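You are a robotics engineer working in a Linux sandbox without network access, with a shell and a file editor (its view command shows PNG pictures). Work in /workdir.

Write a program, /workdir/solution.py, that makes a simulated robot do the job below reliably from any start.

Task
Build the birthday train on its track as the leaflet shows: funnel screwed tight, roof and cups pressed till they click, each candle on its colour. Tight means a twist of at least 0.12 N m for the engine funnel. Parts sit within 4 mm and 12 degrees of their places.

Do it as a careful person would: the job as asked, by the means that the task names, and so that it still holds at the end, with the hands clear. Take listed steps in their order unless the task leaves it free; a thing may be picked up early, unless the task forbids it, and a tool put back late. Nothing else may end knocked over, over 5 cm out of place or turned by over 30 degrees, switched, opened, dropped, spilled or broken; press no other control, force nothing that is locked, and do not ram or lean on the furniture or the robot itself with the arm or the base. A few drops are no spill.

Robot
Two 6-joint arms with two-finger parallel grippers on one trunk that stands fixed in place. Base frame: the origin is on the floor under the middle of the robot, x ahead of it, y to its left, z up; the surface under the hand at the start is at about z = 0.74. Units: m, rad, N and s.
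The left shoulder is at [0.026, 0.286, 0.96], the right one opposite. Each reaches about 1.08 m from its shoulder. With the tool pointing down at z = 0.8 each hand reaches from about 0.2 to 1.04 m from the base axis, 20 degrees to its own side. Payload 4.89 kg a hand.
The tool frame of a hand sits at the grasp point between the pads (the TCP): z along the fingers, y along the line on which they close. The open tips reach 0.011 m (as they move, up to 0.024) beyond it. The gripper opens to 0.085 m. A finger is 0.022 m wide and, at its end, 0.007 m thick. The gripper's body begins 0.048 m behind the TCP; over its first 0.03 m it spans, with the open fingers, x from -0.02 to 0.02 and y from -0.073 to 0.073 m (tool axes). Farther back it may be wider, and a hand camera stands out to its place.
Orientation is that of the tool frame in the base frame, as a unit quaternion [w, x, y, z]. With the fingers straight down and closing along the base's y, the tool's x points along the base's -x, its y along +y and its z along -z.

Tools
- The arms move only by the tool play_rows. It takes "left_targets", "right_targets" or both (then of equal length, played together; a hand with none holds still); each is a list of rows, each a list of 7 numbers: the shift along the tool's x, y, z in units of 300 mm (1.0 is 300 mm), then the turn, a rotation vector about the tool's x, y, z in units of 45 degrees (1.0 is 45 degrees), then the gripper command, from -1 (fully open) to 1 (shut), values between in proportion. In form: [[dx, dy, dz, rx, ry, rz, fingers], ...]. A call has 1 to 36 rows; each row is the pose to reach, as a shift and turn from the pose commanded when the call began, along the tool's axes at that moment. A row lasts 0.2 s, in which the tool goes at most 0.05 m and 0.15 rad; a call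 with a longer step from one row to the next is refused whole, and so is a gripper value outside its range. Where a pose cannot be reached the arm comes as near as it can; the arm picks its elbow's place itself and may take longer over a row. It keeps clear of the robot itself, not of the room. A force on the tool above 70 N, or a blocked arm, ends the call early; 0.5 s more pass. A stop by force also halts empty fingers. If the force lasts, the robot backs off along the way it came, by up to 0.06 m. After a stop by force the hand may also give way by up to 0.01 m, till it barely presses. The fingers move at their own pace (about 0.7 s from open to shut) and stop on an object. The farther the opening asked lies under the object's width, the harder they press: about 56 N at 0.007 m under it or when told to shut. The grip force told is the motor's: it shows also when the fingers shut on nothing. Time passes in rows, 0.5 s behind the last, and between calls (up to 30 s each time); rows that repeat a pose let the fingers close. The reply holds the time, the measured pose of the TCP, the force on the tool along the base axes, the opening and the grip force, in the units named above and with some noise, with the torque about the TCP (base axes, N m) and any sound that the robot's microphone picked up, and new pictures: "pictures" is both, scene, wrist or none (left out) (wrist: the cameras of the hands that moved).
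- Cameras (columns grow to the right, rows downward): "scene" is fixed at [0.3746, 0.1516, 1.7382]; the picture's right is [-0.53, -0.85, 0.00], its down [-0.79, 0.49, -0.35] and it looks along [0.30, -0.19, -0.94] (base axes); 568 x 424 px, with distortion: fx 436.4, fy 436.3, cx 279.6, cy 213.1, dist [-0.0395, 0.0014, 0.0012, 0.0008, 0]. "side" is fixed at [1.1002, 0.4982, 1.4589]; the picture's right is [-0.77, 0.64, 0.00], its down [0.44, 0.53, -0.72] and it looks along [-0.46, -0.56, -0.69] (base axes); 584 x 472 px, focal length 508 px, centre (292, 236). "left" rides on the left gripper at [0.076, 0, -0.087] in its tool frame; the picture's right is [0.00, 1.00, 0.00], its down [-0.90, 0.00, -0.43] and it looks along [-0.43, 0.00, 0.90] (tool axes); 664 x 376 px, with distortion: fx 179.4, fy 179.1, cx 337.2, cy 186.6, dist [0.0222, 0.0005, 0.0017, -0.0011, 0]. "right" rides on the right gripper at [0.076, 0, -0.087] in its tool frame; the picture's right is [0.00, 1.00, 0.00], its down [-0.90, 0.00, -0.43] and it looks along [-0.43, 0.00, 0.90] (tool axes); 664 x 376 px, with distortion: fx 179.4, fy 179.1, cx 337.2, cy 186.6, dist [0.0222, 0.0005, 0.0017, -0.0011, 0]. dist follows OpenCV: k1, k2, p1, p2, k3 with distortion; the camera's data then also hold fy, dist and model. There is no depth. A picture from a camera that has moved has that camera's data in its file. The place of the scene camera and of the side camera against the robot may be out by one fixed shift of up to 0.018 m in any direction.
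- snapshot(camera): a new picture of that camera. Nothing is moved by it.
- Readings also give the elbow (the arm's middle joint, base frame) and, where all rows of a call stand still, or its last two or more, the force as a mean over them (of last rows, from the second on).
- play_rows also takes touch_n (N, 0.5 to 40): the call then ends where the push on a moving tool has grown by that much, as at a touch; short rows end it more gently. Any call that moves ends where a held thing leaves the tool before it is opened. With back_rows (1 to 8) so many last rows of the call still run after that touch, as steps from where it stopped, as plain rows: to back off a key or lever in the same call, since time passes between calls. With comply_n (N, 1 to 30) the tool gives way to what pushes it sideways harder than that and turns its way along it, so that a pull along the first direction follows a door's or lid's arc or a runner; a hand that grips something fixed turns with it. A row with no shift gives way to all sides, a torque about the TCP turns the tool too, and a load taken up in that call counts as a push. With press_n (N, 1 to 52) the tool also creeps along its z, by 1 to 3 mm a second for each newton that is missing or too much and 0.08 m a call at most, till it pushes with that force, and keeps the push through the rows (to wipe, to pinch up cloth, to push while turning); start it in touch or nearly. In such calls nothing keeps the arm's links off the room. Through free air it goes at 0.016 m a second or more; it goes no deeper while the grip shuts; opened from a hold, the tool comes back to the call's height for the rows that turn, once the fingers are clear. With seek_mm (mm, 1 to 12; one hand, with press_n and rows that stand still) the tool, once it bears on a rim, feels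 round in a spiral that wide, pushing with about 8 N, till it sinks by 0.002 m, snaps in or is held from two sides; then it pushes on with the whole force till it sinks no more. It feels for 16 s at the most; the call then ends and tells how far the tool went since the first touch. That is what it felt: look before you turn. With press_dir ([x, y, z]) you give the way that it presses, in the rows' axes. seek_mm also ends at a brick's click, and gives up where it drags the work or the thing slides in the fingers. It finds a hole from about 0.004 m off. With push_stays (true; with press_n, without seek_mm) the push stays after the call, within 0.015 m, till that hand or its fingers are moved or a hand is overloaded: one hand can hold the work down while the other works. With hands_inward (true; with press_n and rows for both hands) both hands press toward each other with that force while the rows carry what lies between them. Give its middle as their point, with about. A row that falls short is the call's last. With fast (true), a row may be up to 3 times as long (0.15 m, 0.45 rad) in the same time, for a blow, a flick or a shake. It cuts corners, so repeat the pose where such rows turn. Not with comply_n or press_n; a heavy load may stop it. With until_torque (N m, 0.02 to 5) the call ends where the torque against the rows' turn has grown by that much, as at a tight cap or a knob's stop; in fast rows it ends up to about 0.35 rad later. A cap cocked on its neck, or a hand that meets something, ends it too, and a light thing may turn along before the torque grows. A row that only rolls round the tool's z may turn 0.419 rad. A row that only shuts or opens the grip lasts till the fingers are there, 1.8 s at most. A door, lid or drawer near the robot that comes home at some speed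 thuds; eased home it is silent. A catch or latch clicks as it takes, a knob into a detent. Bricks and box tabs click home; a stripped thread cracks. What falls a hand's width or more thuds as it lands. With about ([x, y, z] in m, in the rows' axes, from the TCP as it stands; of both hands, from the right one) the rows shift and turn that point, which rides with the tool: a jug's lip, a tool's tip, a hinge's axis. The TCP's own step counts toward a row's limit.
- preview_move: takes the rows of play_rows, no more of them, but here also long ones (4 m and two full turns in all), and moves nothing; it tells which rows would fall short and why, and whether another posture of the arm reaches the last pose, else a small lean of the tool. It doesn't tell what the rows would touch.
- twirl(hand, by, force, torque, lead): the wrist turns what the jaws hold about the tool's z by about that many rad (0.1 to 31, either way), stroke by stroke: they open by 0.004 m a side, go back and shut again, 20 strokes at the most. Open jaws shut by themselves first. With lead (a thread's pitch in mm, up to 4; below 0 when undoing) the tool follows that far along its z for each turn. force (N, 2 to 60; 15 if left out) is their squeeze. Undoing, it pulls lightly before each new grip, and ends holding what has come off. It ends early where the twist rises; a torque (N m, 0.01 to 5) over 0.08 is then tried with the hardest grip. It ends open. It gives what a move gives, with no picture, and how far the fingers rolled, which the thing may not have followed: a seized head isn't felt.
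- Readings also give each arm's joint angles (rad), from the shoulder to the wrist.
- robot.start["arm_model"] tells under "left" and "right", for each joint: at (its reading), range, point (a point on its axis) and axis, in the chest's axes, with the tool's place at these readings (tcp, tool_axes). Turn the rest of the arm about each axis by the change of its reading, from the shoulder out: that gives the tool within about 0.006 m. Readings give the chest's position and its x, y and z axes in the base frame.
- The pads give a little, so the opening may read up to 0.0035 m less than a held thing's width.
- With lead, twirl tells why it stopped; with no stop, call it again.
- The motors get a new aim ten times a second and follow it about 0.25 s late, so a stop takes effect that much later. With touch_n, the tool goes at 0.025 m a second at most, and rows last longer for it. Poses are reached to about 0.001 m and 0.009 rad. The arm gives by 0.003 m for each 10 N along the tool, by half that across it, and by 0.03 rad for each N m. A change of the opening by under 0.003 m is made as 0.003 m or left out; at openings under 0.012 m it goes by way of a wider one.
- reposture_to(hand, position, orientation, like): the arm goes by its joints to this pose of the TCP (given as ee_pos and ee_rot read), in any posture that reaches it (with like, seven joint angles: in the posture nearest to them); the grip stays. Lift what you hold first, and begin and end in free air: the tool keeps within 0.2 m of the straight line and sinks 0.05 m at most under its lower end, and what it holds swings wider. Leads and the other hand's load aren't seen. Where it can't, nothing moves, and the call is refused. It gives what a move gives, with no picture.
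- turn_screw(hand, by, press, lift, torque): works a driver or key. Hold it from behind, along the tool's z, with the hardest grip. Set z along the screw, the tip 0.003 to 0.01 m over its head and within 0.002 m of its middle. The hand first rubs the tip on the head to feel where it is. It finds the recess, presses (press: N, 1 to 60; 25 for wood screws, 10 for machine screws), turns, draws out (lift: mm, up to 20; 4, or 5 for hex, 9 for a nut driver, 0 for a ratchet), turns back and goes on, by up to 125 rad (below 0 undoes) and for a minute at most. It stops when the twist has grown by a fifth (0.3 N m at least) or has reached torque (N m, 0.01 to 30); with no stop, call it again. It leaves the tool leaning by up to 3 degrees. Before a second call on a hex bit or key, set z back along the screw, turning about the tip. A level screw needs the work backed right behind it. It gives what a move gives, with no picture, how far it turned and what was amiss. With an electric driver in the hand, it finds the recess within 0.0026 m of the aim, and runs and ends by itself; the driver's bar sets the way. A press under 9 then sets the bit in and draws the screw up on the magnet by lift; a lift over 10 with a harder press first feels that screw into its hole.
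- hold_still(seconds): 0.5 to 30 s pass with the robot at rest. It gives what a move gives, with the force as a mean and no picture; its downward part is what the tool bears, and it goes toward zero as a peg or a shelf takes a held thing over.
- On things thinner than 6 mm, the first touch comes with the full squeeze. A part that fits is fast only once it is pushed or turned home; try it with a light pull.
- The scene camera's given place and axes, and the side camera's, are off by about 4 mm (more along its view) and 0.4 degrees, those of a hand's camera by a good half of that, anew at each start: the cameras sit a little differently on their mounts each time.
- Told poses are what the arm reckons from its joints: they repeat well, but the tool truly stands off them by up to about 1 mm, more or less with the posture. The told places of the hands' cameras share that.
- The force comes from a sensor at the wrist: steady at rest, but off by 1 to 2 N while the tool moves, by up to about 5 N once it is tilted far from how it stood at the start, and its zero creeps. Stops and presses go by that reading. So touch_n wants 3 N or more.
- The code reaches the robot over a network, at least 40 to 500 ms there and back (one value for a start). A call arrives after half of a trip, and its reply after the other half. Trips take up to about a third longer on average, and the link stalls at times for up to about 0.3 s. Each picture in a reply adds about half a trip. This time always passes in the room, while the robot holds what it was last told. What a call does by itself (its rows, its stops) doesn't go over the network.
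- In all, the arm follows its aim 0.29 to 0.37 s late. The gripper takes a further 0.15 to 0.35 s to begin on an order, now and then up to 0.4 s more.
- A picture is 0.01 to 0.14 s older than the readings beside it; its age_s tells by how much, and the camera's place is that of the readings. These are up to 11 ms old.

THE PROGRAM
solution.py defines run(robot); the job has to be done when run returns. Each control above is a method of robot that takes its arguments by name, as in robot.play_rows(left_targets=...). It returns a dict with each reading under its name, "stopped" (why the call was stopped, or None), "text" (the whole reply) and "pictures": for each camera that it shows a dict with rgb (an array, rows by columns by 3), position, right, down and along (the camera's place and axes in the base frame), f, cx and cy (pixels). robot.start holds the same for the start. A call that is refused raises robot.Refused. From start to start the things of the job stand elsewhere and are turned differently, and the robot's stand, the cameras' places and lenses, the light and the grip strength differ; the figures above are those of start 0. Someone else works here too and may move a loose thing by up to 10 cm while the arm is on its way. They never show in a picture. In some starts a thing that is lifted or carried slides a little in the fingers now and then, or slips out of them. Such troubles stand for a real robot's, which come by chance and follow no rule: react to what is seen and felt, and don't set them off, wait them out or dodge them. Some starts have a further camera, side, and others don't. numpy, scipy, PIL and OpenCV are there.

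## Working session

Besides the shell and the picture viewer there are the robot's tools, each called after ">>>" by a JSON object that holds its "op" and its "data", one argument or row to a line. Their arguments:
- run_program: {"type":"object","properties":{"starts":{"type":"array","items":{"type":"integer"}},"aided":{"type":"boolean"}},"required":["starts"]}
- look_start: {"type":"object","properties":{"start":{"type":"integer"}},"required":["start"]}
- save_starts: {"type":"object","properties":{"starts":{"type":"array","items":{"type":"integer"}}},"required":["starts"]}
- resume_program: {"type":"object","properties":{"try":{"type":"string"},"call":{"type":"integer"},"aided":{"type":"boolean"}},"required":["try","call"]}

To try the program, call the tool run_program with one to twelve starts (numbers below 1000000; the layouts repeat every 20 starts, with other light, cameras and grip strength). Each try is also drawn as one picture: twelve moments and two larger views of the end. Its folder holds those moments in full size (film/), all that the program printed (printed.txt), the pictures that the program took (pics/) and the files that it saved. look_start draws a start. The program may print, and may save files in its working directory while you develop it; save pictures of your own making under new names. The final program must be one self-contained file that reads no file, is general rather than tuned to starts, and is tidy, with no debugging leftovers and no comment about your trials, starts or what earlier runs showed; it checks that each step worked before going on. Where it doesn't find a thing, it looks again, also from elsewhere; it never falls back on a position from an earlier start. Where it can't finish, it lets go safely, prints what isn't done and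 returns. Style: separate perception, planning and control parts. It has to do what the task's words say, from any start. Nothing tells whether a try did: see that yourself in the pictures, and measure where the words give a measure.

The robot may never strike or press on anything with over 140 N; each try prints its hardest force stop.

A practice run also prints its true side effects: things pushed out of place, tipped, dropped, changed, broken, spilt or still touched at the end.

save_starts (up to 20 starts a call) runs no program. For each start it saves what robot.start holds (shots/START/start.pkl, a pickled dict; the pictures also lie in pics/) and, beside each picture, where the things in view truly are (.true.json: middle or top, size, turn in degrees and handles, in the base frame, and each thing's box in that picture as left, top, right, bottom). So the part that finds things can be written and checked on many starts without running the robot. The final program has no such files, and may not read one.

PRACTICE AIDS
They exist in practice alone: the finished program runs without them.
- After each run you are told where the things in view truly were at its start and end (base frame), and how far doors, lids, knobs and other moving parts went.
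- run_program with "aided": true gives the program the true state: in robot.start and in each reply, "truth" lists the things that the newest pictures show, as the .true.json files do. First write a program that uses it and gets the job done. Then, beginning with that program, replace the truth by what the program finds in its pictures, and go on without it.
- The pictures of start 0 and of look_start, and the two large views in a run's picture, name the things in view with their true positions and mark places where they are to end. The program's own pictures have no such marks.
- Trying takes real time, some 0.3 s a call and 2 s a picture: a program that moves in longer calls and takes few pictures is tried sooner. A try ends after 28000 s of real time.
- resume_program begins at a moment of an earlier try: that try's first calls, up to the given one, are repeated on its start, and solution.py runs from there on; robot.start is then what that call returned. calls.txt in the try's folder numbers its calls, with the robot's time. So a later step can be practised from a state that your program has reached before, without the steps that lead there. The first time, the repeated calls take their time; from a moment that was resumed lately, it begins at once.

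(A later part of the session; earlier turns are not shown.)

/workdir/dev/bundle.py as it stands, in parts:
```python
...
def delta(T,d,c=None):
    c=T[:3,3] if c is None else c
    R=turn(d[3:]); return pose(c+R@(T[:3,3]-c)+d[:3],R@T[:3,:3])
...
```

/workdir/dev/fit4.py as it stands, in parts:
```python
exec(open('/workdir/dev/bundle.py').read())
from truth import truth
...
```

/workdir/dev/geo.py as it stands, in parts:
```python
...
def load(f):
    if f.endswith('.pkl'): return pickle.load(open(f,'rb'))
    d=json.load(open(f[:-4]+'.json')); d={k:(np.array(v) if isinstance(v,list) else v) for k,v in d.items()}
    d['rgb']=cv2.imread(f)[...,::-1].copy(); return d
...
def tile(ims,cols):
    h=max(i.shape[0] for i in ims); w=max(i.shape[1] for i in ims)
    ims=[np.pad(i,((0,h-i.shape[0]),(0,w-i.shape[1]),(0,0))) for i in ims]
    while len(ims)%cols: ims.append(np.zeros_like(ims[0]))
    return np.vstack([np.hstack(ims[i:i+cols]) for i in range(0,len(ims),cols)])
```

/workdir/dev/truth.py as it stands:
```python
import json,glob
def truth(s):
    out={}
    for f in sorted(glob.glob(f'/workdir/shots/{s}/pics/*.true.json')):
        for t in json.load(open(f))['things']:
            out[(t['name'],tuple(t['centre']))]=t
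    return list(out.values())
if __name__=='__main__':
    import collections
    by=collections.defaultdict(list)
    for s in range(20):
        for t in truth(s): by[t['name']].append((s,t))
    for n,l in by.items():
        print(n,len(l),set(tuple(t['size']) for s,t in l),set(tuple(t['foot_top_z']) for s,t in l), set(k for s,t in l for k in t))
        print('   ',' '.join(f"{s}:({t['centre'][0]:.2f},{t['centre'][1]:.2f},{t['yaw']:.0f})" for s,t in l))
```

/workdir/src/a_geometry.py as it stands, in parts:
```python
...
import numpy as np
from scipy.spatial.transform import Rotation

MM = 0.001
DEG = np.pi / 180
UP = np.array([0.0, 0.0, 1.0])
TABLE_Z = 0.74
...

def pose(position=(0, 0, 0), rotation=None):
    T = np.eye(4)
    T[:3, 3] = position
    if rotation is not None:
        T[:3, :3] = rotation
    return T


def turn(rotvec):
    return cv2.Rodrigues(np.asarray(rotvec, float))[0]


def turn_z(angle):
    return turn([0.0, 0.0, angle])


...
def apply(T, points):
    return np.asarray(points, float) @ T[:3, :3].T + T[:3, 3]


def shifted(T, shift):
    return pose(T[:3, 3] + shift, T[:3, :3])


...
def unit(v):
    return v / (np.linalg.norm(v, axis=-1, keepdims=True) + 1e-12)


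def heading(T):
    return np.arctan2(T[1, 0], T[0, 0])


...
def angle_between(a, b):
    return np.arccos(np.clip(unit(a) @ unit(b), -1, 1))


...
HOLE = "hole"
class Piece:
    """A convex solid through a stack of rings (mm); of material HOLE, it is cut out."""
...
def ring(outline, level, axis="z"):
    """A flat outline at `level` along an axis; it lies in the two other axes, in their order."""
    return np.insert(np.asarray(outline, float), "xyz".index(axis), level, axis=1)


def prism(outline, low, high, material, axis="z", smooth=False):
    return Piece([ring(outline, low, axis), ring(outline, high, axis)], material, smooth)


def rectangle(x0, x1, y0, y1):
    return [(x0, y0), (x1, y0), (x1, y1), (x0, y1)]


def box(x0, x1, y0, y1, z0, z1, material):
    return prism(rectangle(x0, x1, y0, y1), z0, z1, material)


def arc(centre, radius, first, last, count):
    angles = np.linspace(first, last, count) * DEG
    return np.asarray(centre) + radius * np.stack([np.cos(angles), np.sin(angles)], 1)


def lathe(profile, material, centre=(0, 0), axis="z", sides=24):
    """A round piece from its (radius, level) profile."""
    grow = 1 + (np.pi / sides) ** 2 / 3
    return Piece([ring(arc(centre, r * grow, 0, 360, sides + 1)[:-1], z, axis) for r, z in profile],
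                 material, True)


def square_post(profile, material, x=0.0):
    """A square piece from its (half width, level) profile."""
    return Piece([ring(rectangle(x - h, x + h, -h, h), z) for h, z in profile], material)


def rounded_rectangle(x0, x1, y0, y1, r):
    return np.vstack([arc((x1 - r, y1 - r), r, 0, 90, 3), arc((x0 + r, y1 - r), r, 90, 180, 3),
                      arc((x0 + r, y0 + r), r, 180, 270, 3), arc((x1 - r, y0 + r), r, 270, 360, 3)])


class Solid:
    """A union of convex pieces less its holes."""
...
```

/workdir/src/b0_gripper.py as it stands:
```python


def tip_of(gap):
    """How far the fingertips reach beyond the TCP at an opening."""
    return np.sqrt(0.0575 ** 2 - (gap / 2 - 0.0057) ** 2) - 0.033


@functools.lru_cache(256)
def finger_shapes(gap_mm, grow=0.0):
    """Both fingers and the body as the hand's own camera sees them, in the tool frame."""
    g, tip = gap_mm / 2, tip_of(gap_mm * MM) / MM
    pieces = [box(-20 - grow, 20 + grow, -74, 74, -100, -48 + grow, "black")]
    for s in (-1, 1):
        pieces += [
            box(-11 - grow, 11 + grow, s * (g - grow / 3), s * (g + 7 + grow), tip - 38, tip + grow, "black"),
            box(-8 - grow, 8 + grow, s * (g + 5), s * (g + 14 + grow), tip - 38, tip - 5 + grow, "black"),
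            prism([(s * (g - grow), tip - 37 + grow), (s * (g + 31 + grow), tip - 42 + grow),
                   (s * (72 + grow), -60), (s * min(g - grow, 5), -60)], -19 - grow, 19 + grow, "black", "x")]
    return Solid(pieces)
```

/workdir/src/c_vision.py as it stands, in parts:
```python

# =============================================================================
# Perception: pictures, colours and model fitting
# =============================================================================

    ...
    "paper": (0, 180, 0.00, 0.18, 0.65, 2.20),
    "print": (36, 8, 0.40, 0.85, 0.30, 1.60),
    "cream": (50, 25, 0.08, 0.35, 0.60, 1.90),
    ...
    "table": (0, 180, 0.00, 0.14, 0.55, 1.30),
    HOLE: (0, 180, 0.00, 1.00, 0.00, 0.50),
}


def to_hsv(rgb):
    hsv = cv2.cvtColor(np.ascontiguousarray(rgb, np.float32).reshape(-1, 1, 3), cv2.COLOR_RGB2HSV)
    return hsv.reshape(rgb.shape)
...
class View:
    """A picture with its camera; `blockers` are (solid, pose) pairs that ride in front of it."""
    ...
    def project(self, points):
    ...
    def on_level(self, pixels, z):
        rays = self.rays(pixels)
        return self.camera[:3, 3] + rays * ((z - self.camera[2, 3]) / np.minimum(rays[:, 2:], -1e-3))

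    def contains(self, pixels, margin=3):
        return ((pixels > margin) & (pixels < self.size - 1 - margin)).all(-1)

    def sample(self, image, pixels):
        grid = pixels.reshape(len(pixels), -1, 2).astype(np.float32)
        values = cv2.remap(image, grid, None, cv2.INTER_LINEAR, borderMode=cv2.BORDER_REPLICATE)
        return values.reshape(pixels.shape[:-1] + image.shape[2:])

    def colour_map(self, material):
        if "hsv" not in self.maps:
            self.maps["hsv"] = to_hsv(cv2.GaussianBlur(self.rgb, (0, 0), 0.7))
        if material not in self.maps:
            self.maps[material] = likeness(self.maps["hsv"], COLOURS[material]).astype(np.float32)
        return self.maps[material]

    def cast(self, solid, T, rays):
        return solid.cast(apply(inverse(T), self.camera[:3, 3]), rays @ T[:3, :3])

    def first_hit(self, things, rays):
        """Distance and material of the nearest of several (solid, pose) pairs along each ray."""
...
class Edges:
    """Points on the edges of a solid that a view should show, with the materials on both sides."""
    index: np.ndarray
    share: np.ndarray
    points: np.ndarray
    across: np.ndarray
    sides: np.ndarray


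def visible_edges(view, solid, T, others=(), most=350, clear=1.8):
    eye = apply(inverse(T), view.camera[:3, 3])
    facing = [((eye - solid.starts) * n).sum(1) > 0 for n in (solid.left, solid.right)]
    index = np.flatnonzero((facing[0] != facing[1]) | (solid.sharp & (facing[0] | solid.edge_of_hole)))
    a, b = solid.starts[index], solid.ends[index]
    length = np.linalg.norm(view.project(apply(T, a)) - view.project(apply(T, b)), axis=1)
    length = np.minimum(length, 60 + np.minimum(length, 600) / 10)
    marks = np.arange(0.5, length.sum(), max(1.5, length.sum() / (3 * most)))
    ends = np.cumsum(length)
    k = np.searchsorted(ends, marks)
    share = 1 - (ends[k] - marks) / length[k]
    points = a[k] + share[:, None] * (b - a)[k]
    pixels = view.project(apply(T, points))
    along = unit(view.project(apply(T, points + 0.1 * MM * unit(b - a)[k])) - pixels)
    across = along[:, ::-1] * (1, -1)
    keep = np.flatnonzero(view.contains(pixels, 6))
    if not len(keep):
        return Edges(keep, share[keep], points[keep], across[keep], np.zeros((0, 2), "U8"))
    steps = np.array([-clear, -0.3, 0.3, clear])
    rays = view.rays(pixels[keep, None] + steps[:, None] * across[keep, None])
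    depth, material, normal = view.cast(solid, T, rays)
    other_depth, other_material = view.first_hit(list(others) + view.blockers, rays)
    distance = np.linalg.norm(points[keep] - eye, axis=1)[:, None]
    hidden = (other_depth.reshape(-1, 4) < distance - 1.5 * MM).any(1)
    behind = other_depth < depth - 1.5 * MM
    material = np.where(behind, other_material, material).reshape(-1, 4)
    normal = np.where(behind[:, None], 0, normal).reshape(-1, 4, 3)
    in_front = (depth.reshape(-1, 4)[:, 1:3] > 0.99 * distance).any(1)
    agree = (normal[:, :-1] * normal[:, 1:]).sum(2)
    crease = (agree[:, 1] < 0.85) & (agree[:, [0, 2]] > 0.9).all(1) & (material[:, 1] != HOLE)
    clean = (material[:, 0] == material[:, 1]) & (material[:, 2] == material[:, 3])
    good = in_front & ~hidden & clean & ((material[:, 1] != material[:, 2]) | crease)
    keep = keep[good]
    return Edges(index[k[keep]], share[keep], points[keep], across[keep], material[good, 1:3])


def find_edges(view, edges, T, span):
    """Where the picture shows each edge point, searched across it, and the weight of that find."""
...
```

```bash
cd /workdir; mkdir -p old; cp src/*.py old/; cat > src/b_shapes.py <<'E'


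# Every part has its origin at the bottom, with x toward the rear of the train.

def running_gear(half_length, axles, colour):
    """Wheels, the eye in front and the pin behind."""
    end = half_length + 12
    tongue = np.vstack([arc((-end, 0), 7.4, 90, 270, 9), [(-half_length, -7.4), (-half_length, 7.4)]])
    pieces = [prism(tongue, 15.3, 20.7, "wood", smooth=True),
              lathe([(3.9, 15.3), (3.9, 20.7)], HOLE, (-end, 0), sides=16),
              box(half_length, end + 6.9, -6.8, 6.8, 8, 13.5, "wood"),
              lathe([(3, 13.5), (3, 25.4), (1.7, 26.9)], "wood", (end, 0), sides=12)]
    for x, s in itertools.product(axles, (-1, 1)):
        rim = [(9.7, s * 18.9), (10.4, s * 19.7), (10.4, s * 22.7), (9.7, s * 23.5)]
        pieces += [lathe(rim, colour, (x, 10.5), "y", 16),
                   lathe([(3, s * 17), (3, s * 24.5)], "wood", (x, 10.5), "y", 8)]
    return pieces


def wagon_pieces(colour):
    return [box(-28, 28, -17, 17, 8, 28, colour),
            lathe([(9.2, 17), (9.2, 28)], HOLE)] + running_gear(28, (-16, 16), "white")


def chassis_pieces():
    return [box(-49.7, 49.7, -16.7, 16.7, 8.8, 21.7, "black"),
            square_post([(5.1, 21.7), (5.1, 49.6), (3.6, 51.6)], "wood", -22),
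            lathe([(3, 51.6), (3, 61.4)], "steel", (-22, 0), sides=12),
            square_post([(5.1, 21.7), (5.1, 59.3), (3.6, 61.3)], "wood", 32),
            lathe([(3, 61.3), (3, 67), (2.2, 68)], "wood", (32, 0), sides=12),
            ] + running_gear(50, (-34, 0, 34), "red")


def boiler_pieces():
    barrel = np.vstack([arc((0, 15.15), 16.45, -67, 67, 9), arc((0, 15.15), 16.45, 113, 247, 9)])
    return [prism(barrel, -27.7, 34.7, "red", "x", True),
            square_post([(5.3, 0), (5.3, 30.3)], HOLE),
            lathe([(5.45, 30.3), (5.45, 34.8), (2.45, 37.8)], "brass", (24, 0), sides=16),
            lathe([(7.8, -29.8), (7.8, -27.7)], "brass", (0, 15.15), "x", 16)]


def cab_pieces():
    window = rounded_rectangle(-8.1, 8.1, 18.4, 34.8, 2.5)
    return [prism(rounded_rectangle(-16.9, 16.9, -16.9, 16.9, 1.5), 0, 40.1, "blue", smooth=True),
            square_post([(5.35, 0), (5.35, 40.1)], HOLE),
            ] + [prism(window, s * 16, s * 17, "cream", axis, True) for axis in "xy" for s in (-1, 1)]


def roof_pieces():
    return [prism(rounded_rectangle(-21, 21, -21, 21, 1.5), 0, 8, "red", smooth=True),
            square_post([(20.5, 8), (13.5, 15)], "red")]


def funnel_pieces():
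    return [lathe([(8.85, 0), (8.85, 12.4)], "black"),
            lathe([(8.85, 12.4), (12.7, 21.5), (12.7, 29.25)], "black")]


def cup_pieces():
    return [lathe([(7.75, 0), (8.75, 1), (8.75, 10.8)], "brass"),
            lathe([(13.3, 10.8), (13.3, 18.65)], "brass"),
            lathe([(6.5, 3), (6.5, 18.65)], HOLE)]


def candle_pieces(colour):
    return [lathe([(5.1, 0), (5.9, 0.8), (5.9, 63.6), (1.5, 70)], colour, sides=16)]


def sun_pieces():
    middle = (0, 66.3)
    tips, dips = arc(middle, 25.6, 90, 450, 11), arc(middle, 18.8, 72, 432, 11)
    outlines = [rectangle(-9.85, 9.85, 0, 60)] + [[middle, dips[k], tips[k], dips[k + 1]] for k in range(10)]
    return [prism(outline, -3.8, 3.8, "orange", "y") for outline in outlines]


def number_pieces():
    outlines = [rectangle(-9.65, 9.65, 0, 30), rectangle(-0.9, 9.65, 30, 92), rectangle(-28.85, 18.6, 44.55, 54),
                [(-28.85, 54), (-18.1, 54), (-0.9, 79.8), (-0.9, 92), (-4, 92)]]
    return [prism(outline, -3.7, 3.7, "green", "y") for outline in outlines]


TRACK_SLOTS = [(112, 54.9, 8), (300.5, 54.9, 8)]
CANDLE_HOLES = [(x, 0, 5) for x in (-63, -21, 21, 63)]
FIGURE_HOLES = [(x, 0, 5) for x in (-35, 35)]


def track_pieces():
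    """The origin is under the buffer's pin."""
    strips = [(-37.45, -24.6, "wood"), (-24.6, -17.1, "groove"), (-17.1, 17.1, "wood"),
              (17.1, 24.6, "groove"), (24.6, 69.8, "wood")]
    return [box(-14, 462, y0, y1, 0, 13.95, material) for y0, y1, material in strips] + [
        box(-14, 462, 39.8, 69.8, 13.95, 25, "maple"),
        box(-11.6, 6.5, -9.75, 9.75, 13.95, 25, "red"),
        lathe([(3, 25), (3, 36.6), (1.7, 38.1)], "wood", sides=12),
    ] + [box(x - 10.3, x + 10.3, y - 4.3, y + 4.3, z, 25, HOLE) for x, y, z in TRACK_SLOTS]


def candle_rack_pieces():
    return [prism(rounded_rectangle(-84.6, 84.6, -21.9, 21.9, 3), 0, 23, "wood", smooth=True)] + [
        lathe([(6.85, z), (6.85, 23)], HOLE, (x, y), sides=16) for x, y, z in CANDLE_HOLES]


def figure_rack_pieces():
    return [prism(rounded_rectangle(-64.8, 64.8, -17.9, 17.9, 3), 0, 23.2, "wood", smooth=True)] + [
        box(x - 11, x + 11, -4.5, 4.5, z, 23.2, HOLE) for x, _, z in FIGURE_HOLES]


LEAFLET_LEAN = turn([-30.4 * DEG, 0, 0])
LEAFLET_WAGONS = [(u, 0, 41) for u in (321, 347, 373, 399)]
LEAFLET_FIGURES = [(u, 0, 58.5) for u in (304, 365)]


def leaflet_pieces():
    """The sheet with its two large prints, and the room that its stand takes behind it."""
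    def sheet(outline, front, back, material):
        return Piece([ring(outline, y, "y") @ LEAFLET_LEAN.T for y in (front, back)], material)
    return [sheet(rectangle(0, 434, 0, 309), 0, 2, "paper"),
            sheet(rectangle(263.3, 418.5, 28.9, 64.6), -0.2, 0, "print"),
            sheet([(99, 42), (243, 22), (251, 45), (108, 64)], -0.2, 0, "print"),
            prism([(3, 0), (190, 0), (110, 182)], 0, 434, "paper", "x")]


@dataclass(frozen=True)
class Grip:
    """The pads close along `axis` on a point of a part; their tips pass it by `depth` (mm)."""
    point: tuple
    axis: str
    width: float
    depth: float
    penalty: float = 0.0


class Kind:
    """What all things of one sort share; `turns` is the order of their symmetry about z."""

    def __init__(self, pieces, colour, turns=1, grips=(), falls=()):
        self.solid, self.colour, self.turns, self.grips = Solid(pieces), colour, turns, grips
        self.symmetries = [pose(rotation=turn_z(2 * np.pi * k / turns)) for k in range(turns)]
        self.rests = [np.eye(4)] + [self.solid.resting_on(down) for down in falls]


ROUND = 24
SIDES, ENDS, TOP = [(0, 1, 0), (0, -1, 0)], [(1, 0, 0), (-1, 0, 0)], [(0, 0, 1)]
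WAGON_COLOURS = ("pink", "teal", "yellow", "purple")

TRACK = Kind(track_pieces(), "wood")
LEAFLET = Kind(leaflet_pieces(), "print")
CANDLE_RACK = Kind(candle_rack_pieces(), "wood", 2)
FIGURE_RACK = Kind(figure_rack_pieces(), "wood", 2)
CHASSIS = Kind(chassis_pieces(), "black", 1, [Grip((0, 0, 15), "y", 47, 5)], SIDES)
BOILER = Kind(boiler_pieces(), "red", 1, [Grip((3, 0, 15), "y", 33, 7)], SIDES + ENDS + TOP)
CAB = Kind(cab_pieces(), "blue", 4, [Grip((0, 0, 28), "y", 34, 9)], ENDS[:1] + TOP)
ROOF = Kind(roof_pieces(), "red", 4, [Grip((0, 0, 5), "y", 42, 2.5)], TOP)
FUNNEL = Kind(funnel_pieces(), "black", ROUND, [Grip((0, 0, 25), "y", 25.6, 6)], ENDS[:1] + TOP)
CUP = Kind(cup_pieces(), "brass", ROUND, [Grip((0, 0, 15), "y", 27, 2)], ENDS[:1] + TOP)
SUN = Kind(sun_pieces(), "orange", 2, [Grip((0, 0, 70), "y", 8, 8)], SIDES[:1])
NUMBER = Kind(number_pieces(), "green", 1, [Grip((2, 0, 74), "y", 8, 8)], SIDES)
WAGONS = {colour: Kind(wagon_pieces(colour), colour, 1, [Grip((0, 0, 15), "y", 47, 5)], SIDES + TOP)
          for colour in WAGON_COLOURS}
CANDLES = {colour: Kind(candle_pieces(colour), colour, ROUND, [Grip((0, 0, 52), "y", 12, 8)], ENDS[:1])
           for colour in WAGON_COLOURS}
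E
python - <<'E'
s=open('/workdir/src/a_geometry.py').read()
s=s.replace("from scipy.spatial.transform import Rotation","from scipy.spatial import ConvexHull\nfrom scipy.spatial.transform import Rotation")
s=s.replace('''# =============================================================================
# Shapes
''','''def turn_onto(a, b):
    """The shortest rotation that takes direction a to direction b."""
    axis = np.cross(a, b)
    return turn((unit(axis) if np.linalg.norm(axis) > 1e-9 else np.array([1.0, 0, 0])) * angle_between(a, b))


def nudged(T, delta, about):
    """A pose after a small shift (delta[:3]) and a turn (delta[3:]) about a point."""
    R = turn(delta[3:])
    return pose(about + R @ (T[:3, 3] - about) + delta[:3], R @ T[:3, :3])


# =============================================================================
# Shapes
''')
s+='''
    def resting_on(self, down):
        """The pose in which the solid lies on a level with its side in direction `down`."""
        planes = ConvexHull(self.vertices).equations
        plane = planes[np.argmax(planes[:, :3] @ down / -(planes[:, :3] @ self.centre + planes[:, 3]))]
        return pose(-plane[3] * UP, turn_onto(plane[:3], -UP))
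'''
open('/workdir/src/a_geometry.py','w').write(s)
E
mv src/b0_gripper.py src/b1_gripper.py
cat > src/d_fitting.py <<'E'


def edge_equations(view, edges, T, about, span):
    """How far the found edges lie off the model's, with the rates for the thing and for the camera."""
    found, weight = find_edges(view, edges, T, span)
    points = apply(T, edges.points)
    pixels = view.project(points[:, None] + np.vstack([np.zeros(3), 0.01 * MM * np.eye(3)]))
    miss = ((found - pixels[:, 0]) * edges.across).sum(1)
    rate = ((pixels[:, 1:] - pixels[:, :1]) * edges.across[:, None]).sum(2) / (0.01 * MM)
    by_thing = np.hstack([rate, np.cross(points - about, rate)])
    by_camera = -np.hstack([rate, np.cross(points - view.camera[:3, 3], rate)]) @ np.kron(np.eye(2), view.camera[:3, :3])
    return miss, weight / (1 + (4 * miss / span) ** 2) ** 2, by_thing, by_camera


@dataclass
class Body:
    """Solids that move as one, each with its pose in the body, and how well the pose is known."""
    members: list
    pose: np.ndarray
    spread: np.ndarray
    axes: np.ndarray = field(default_factory=lambda: np.eye(3))
    focus: np.ndarray = None
    match: float = 0.0

    def placed(self):
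        return [(solid, self.pose @ T) for solid, T in self.members]


def spread(shift_mm, height_mm, tilt_deg, yaw_deg):
    return np.array([shift_mm * MM] * 2 + [height_mm * MM] + [tilt_deg * DEG] * 2 + [yaw_deg * DEG])


def fit_bodies(views, bodies, others, spans=(6, 4, 3, 2.5), camera_spread=None):
    """Move the bodies until their edges meet those in the views; may also find the camera's error."""
    priors = [np.kron(np.eye(2), b.axes) @ np.diag(b.spread ** -2.0) @ np.kron(np.eye(2), b.axes.T) for b in bodies]
    priors.append(np.diag((np.full(6, 1e-9) if camera_spread is None else camera_spread) ** -2.0))
    prior, state = block_diag(*priors), np.zeros(6 * len(priors))
    first_poses, first_cameras = [b.pose for b in bodies], [v.camera for v in views]
    pivots = [apply(b.pose, b.members[0][0].centre) if b.focus is None else b.focus for b in bodies]
    for span in spans:
        sightings = list(body_edges(views, bodies, others))
        for _ in range(2):
            normal, slope = prior.copy(), -prior @ state
            hits = np.zeros((len(bodies), len(views), 2))
            for b, v, T, edges in sightings:
                miss, weight, by_thing, by_camera = edge_equations(views[v], edges, bodies[b].pose @ T, pivots[b], span)
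                index = np.r_[6 * b:6 * b + 6, -6:0]
                rates = np.hstack([by_thing, by_camera])
                normal[np.ix_(index, index)] += rates.T @ (rates * weight[:, None]) / EDGE_NOISE ** 2
                slope[index] += rates.T @ (weight * miss) / EDGE_NOISE ** 2
                outline = edges.sides[:, 0] != edges.sides[:, 1]
                hits[b, v] += (outline & (weight > 0.04) & (np.abs(miss) < 0.9)).sum(), outline.sum()
            state = state + np.linalg.solve(normal, slope)
            for b, body in enumerate(bodies):
                body.pose = nudged(first_poses[b], state[6 * b:6 * b + 6], pivots[b])
                seen = hits[b][hits[b, :, 1] > 0.2 * hits[b, :, 1].max()]
                body.match = (seen[:, 0] / (seen[:, 1] + 5)).min() if len(seen) else 0.0
            error = pose(state[-6:-3], turn(state[-3:]))
            for view, camera in zip(views, first_cameras):
                view.camera = camera @ error
    return error


def body_edges(views, bodies, others):
    placed = [member for body in bodies for member in body.placed()]
    count = itertools.count()
    for b, body in enumerate(bodies):
        for solid, T in body.members:
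            k = next(count)
            for v, view in enumerate(views):
                edges = visible_edges(view, solid, body.pose @ T, placed[:k] + placed[k + 1:] + list(others), body.focus)
                if len(edges.points) > 3:
                    yield b, v, T, edges


class Pattern:
    """Points that a view shows of a solid, and points just round it, to be scored at nearby poses."""

    def __init__(self, view, solid, T, others=(), cells=26):
        self.view, self.pose, self.centre = view, T, apply(T, solid.centre)
        self.groups, self.visible, self.area = [], 0.0, 0.0
        corners = view.project(apply(T, solid.vertices))
        low, high = corners.min(0), corners.max(0)
        if (high < 0).any() or (low > view.size).any() or (high - low > 2 * view.size.max()).any():
            return
        step = max(np.sqrt(np.prod(high - low)) / cells, 0.9)
        rim = max(2, round(2.5 / step))
        grid = np.stack(np.meshgrid(*(np.arange(a - rim * step, b + (rim + 1) * step, step) for a, b in zip(low, high))), -1)
        pixels = grid.reshape(-1, 2)
        rays = view.rays(pixels)
        depth, material, _ = view.cast(solid, T, rays)
        inside = np.isfinite(depth)
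        if not inside.any():
            return
        other_depth, _ = view.first_hit(list(others) + view.blockers, rays)
        shown = inside & view.contains(pixels) & (other_depth > depth - 2 * MM)
        self.visible, self.area = shown.sum() / inside.sum(), shown.sum() * step ** 2
        gap, nearest = distance_transform_edt(~inside.reshape(grid.shape[:2]), return_indices=True)
        nearest, gap = np.ravel_multi_index(nearest, grid.shape[:2]).ravel(), gap.ravel()
        around = (gap > 1.2 / step) & (gap <= rim) & np.isinf(other_depth) & view.contains(pixels) & shown[nearest]
        points = view.camera[:3, 3] + rays * depth[nearest, None]
        for name in np.unique(material[shown]):
            self.groups.append((name, points[shown & (material == name)],
                                points[around & (material[nearest] == name) & (name not in PALE)]))

    def scores(self, moves):
        """The score, up to 1, after each of some (shift, turn) moves."""
        total, weights, spill, around = np.zeros(len(moves)), 1e-9, np.zeros(len(moves)), 5
        turns = Rotation.from_rotvec(moves[:, 3:]).as_matrix()
        for name, inner, outer in self.groups:
            points = (np.vstack([inner, outer]) - self.centre) @ turns.transpose(0, 2, 1) + self.centre + moves[:, None, :3]
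            fits = self.view.sample(self.view.colour_map(name), self.view.project(points))
            weight = len(inner) ** 0.5 * (0.4 if name in PALE else 1)
            total, weights = total + weight * fits[:, :len(inner)].mean(1), weights + weight
            spill, around = spill + fits[:, len(inner):].sum(1), around + len(outer)
        return total / weights - 0.7 * spill / around

    def score(self):
        return self.scores(np.zeros((1, 6)))[0]

    def climb(self, steps, rounds):
        """The best score and pose found by trying all sums of the given steps, ever finer."""
        trials = np.array(list(itertools.product((0, -1, 1), repeat=len(steps)))) @ steps
        move, best = np.zeros(6), 0.0
        for _ in range(rounds):
            scores = self.scores(move + trials)
            k = scores.argmax()
            move, best = move + trials[k], scores[k]
            if k == 0:
                trials = trials / 2
        return best, nudged(self.pose, move, self.centre)


def sliding_steps(shift, angle):
    return np.array([[shift, 0, 0, 0, 0, 0], [0, shift, 0, 0, 0, 0], [0, 0, 0, 0, 0, angle]])


def best_match(view, solid, poses, others):
    """The best (score, pose) of a solid on the table near any of some rough poses."""
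    size = min(solid.radius / 4, 0.02)
    found = [(0.0, T) for T in poses]
    for keep, rounds, scale, cells in ((len(poses), 3, 1, 18), (4, 8, 0.6, 26), (2, 8, 0.25, 34)):
        patterns = [Pattern(view, solid, T, others, cells) for _, T in found[:keep]]
        found = [p.climb(scale * sliding_steps(size, 8 * DEG), rounds) for p in patterns if p.visible > 0.5]
        found.sort(key=lambda pair: -pair[0])
    return found[0] if found else (0.0, None)


def blobs(view, kind, rest, others):
    """Spots on the table where an unexplained patch of a kind's colour is about as large as it."""
    mask = (view.colour_map(kind.colour) > 0.45).astype(np.uint8)
    mask = cv2.morphologyEx(mask, cv2.MORPH_CLOSE, np.ones((3, 3), np.uint8))
    rows, columns = np.nonzero(mask[::2, ::2])
    if not len(rows):
        return []
    pixels = 2 * np.column_stack([columns, rows])
    level = TABLE_Z + apply(rest, kind.solid.centre)[2]
    free = on_table(view.on_level(pixels, level))
    if free.any():
        free[free] = np.isinf(view.first_hit(list(others) + view.blockers, view.rays(pixels[free]))[0])
    mask = np.zeros_like(mask[::2, ::2])
    mask[rows[free], columns[free]] = 1
    _, _, stats, centres = cv2.connectedComponentsWithStats(mask)
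    spots = []
    for area, centre in zip(4 * stats[1:, cv2.CC_STAT_AREA], 2 * centres[1:]):
        spot = view.on_level(centre[None], level)[0]
        sight = spot - view.camera[:3, 3]
        scale = view.focal[0] / (sight @ view.camera[:3, 2])
        if 0.08 < area / (np.median(kind.solid.high - kind.solid.low) * 2 * kind.solid.radius * scale ** 2) < 3:
            spots.append(spot)
    return spots


def on_table(points):
    return ((points[..., :2] > TABLE_AREA[0]) & (points[..., :2] < TABLE_AREA[1])).all(-1)


def poses_at(kind, rest, spot):
    """A kind in one of its resting poses with its middle over a spot, at all headings."""
    turns = kind.turns if abs(rest[2, 2]) > 0.99 else 1
    for yaw in np.arange(0, 360 / turns, 22.5) * DEG:
        T = pose((0, 0, TABLE_Z), turn_z(yaw)) @ rest
        yield shifted(T, (spot - apply(T, kind.solid.centre)) * (1, 1, 0))
E
python - <<'E'
s=open('/workdir/src/c_vision.py').read()
s=s.replace('''    HOLE: (0, 180, 0.00, 1.00, 0.00, 0.50),
}
''','''    HOLE: (0, 180, 0.00, 1.00, 0.00, 0.50),
}
PALE = ("paper", "cream", "white", "steel", HOLE)
TABLE_AREA = (0.25, -0.70), (1.20, 0.60)
EDGE_NOISE = 1.0
''')
s=s.replace('''"print": (36, 8, 0.40, 0.85, 0.30, 1.60)''','''"print": (0, 180, 0.33, 1.00, 0.10, 1.60)''')
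s=s.replace("others=(), most=350, clear=1.8):","others=(), focus=None, most=300, clear=1.8):")
s=s.replace('''    length = np.minimum(length, 60 + np.minimum(length, 600) / 10)
''','''    length = np.minimum(length, 60 + np.minimum(length, 600) / 4)
''')
s=s.replace('''    keep = np.flatnonzero(view.contains(pixels, 6))
''','''    near = focus is None or np.linalg.norm(apply(T, points) - focus, axis=1) < 0.11
    keep = np.flatnonzero(view.contains(pixels, 6) & near)
''')
s=s.replace('''    index: np.ndarray
    share: np.ndarray
''','')
s=s.replace("return Edges(keep, share[keep], points[keep]","return Edges(points[keep]").replace("return Edges(index[k[keep]], share[keep], points[keep]","return Edges(points[keep]")
open('/workdir/src/c_vision.py','w').write(s)
s=open('/workdir/src/a_geometry.py').read()
s=s.replace("from scipy.spatial import","from scipy.linalg import block_diag\nfrom scipy.ndimage import distance_transform_edt\nfrom scipy.spatial import")
open('/workdir/src/a_geometry.py','w').write(s)
E
cat > dev/lib2.py <<'E'
import sys,glob,pickle,time; sys.path.insert(0,'/workdir/dev')
for f in sorted(glob.glob('/workdir/src/*.py')):
    exec(compile(open(f).read(),f,'exec'))
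from geo import load,tile,ortho
from truth import truth
np.set_printoptions(suppress=True,linewidth=200,precision=4)
def camT(p):
    R=np.column_stack([p['right'],p['down'],p['along']]); u,_,vt=np.linalg.svd(R); return pose(p['position'],u@vt)
def oldview(f,hand):
    p=load(f); v=View(p,camT(p))
    v.blockers=[(finger_shapes(round(p[h+'_gap']*1000),4 if h==hand else 3),pose(*p[h+'_pose'])) for h in('left','right')]
    v.name=f; return v
def overlay(view,placed,s=2,crop=None,name=''):
    pts=[]
    for i,(so,T) in enumerate(placed):
        e=visible_edges(view,so,T,placed[:i]+placed[i+1:],most=500)
        if len(e.points): pts.append(view.project(apply(T,e.points)))
    lo=np.zeros(2,int); hi=view.size
    if crop is not None:
        c=view.project(np.array(crop[0])); lo=np.clip(c-crop[1],0,np.maximum(view.size-2*crop[1],0)).astype(int); hi=lo+2*crop[1]
    im=np.clip(view.rgb[lo[1]:hi[1],lo[0]:hi[0],::-1]*150,0,255).astype(np.uint8)
    im=cv2.resize(im,None,fx=s,fy=s,interpolation=cv2.INTER_CUBIC)
    for P in pts:
        for u in ((P-lo+.5)*s-.5).round().astype(int):
            if 0<=u[0]<im.shape[1] and 0<=u[1]<im.shape[0]: im[u[1],u[0]]=(0,255,0)
    cv2.putText(im,name,(2,12),0,0.45,(0,0,255),1)
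    return im
E
cat > dev/t1.py <<'E'
exec(open('/workdir/dev/lib2.py').read())
s=int(sys.argv[1])
V=[oldview(f'runs/006_start{s}/sv{k}.pkl','left' if k<3 else 'right') for k in range(5)]
known=[]
for name,kind,n in [('track',TRACK,1),('crack',CANDLE_RACK,1),('frack',FIGURE_RACK,1),('chassis',CHASSIS,1)]+[(c,k,1) for c,k in WAGONS.items()]+[('boiler',BOILER,1),('cab',CAB,1),('roof',ROOF,1),('cup',CUP,4),('funnel',FUNNEL,1)]:
    t=time.time(); res=[]
    for i,v in enumerate(V):
        for spot in blobs(v,kind,kind.rests[0],known):
            sc,T=best_match(v,kind.solid,list(poses_at(kind,kind.rests[0],spot)),known)
            if T is not None: res.append((sc,i,T))
    res.sort(key=lambda r:-r[0])
    print(name,round(time.time()-t,1),' '.join(f"{sc:.2f}@{i}({T[0,3]:.3f},{T[1,3]:.3f},{heading(T)/DEG:.0f})" for sc,i,T in res[:7]))
    got=[]
    for sc,i,T in res:
        if len(got)<n and all(np.linalg.norm(T[:3,3]-U[:3,3])>.025 for U in got): got.append(T); known.append((kind.solid,T))
cv2.imwrite('view/a.png',tile([overlay(V[k],known,s=1.5) for k in (1,2,3,4)],2))
E
python dev/t1.py 6
```

```text
track 2.0 0.94@1(0.883,0.087,-90) 0.92@4(0.877,0.087,-90) 0.89@2(0.882,0.088,-90) 0.70@2(0.879,-0.009,-89) 0.68@4(0.876,-0.013,-90) 0.65@1(0.880,0.242,-90) 0.59@0(0.293,0.092,-90)
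crack 5.0 0.89@3(0.863,-0.142,92) 0.87@1(0.862,-0.016,91) 0.86@4(0.859,-0.071,91) 0.81@2(0.837,-0.436,1) 0.81@0(0.841,-0.439,-179) 0.70@2(0.933,0.167,88) 0.67@4(0.836,-0.435,1)
frack 5.7 0.90@1(0.861,0.011,91) 0.84@2(0.860,0.039,90) 0.84@4(0.858,0.026,92) 0.82@2(0.931,0.187,88) 0.76@1(0.932,0.186,87) 0.71@3(0.816,-0.431,-177) 0.69@4(0.929,0.191,88)
chassis 7.3 0.83@2(0.652,0.234,-137) 0.78@1(0.653,0.237,-137) 0.78@0(0.652,0.235,-137) 0.72@3(0.647,0.233,-136) 0.49@4(0.844,0.037,-87) 0.49@0(0.311,0.062,36) 0.40@3(0.320,-0.298,72)
pink 0.8 0.80@3(0.526,-0.109,176) 0.76@0(0.529,-0.110,177) 0.26@2(0.901,-0.486,-60)
teal 1.7 0.80@2(0.751,-0.204,-58) 0.78@1(0.751,-0.206,-58) 0.77@4(0.749,-0.205,-58) 0.70@3(0.748,-0.205,-58) 0.30@0(0.815,-0.495,-75) 0.29@2(0.780,-0.479,122)
yellow 5.0 0.82@4(0.774,-0.323,-87) 0.80@2(0.776,-0.323,-88) 0.72@3(0.773,-0.322,-86) 0.67@0(0.781,-0.327,91) 0.47@1(0.659,-0.213,-104) 0.41@2(1.074,-0.224,116) 0.40@0(0.639,-0.299,103)
purple 1.1 0.82@4(0.740,0.003,-122) 0.80@1(0.744,0.005,-121) 0.80@2(0.743,0.005,-121) 0.29@0(0.860,-0.494,-71) 0.27@2(0.827,-0.481,-59)
boiler 2.2 0.80@4(0.881,0.300,-24) 0.78@2(0.884,0.301,-26) 0.74@1(0.887,0.303,-26) 0.47@3(0.611,0.100,-18) 0.45@0(0.611,0.125,71) 0.35@4(1.062,0.058,-103) 0.31@2(1.074,-0.162,-109)
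cab 0.5 0.84@4(0.842,0.145,-11) 0.83@0(0.849,0.147,-12) 0.80@2(0.846,0.146,76) 0.74@1(0.847,0.146,-15)
roof 0.8 0.99@1(0.614,0.115,-19) 0.93@0(0.614,0.115,68) 0.91@3(0.610,0.114,70) 0.45@4(1.079,0.080,-30) 0.38@2(1.087,0.023,37) 0.32@2(1.081,-0.163,48) 0.27@1(1.066,-0.197,50)
cup 0.8 0.93@2(0.631,-0.269,30) 0.93@1(0.620,-0.117,-4) 0.90@2(0.649,-0.333,2) 0.87@1(0.667,-0.204,-25) 0.85@2(0.667,-0.202,-6) 0.85@4(0.618,-0.117,-12) 0.83@4(0.630,-0.268,-16)
funnel 3.5 0.95@1(1.028,0.218,8) 0.92@4(1.024,0.215,3) 0.92@1(0.649,0.219,21) 0.91@1(0.638,0.236,-4) 0.80@2(0.652,0.214,-20) 0.78@0(0.630,0.235,-20) 0.77@1(0.677,0.242,8)
```

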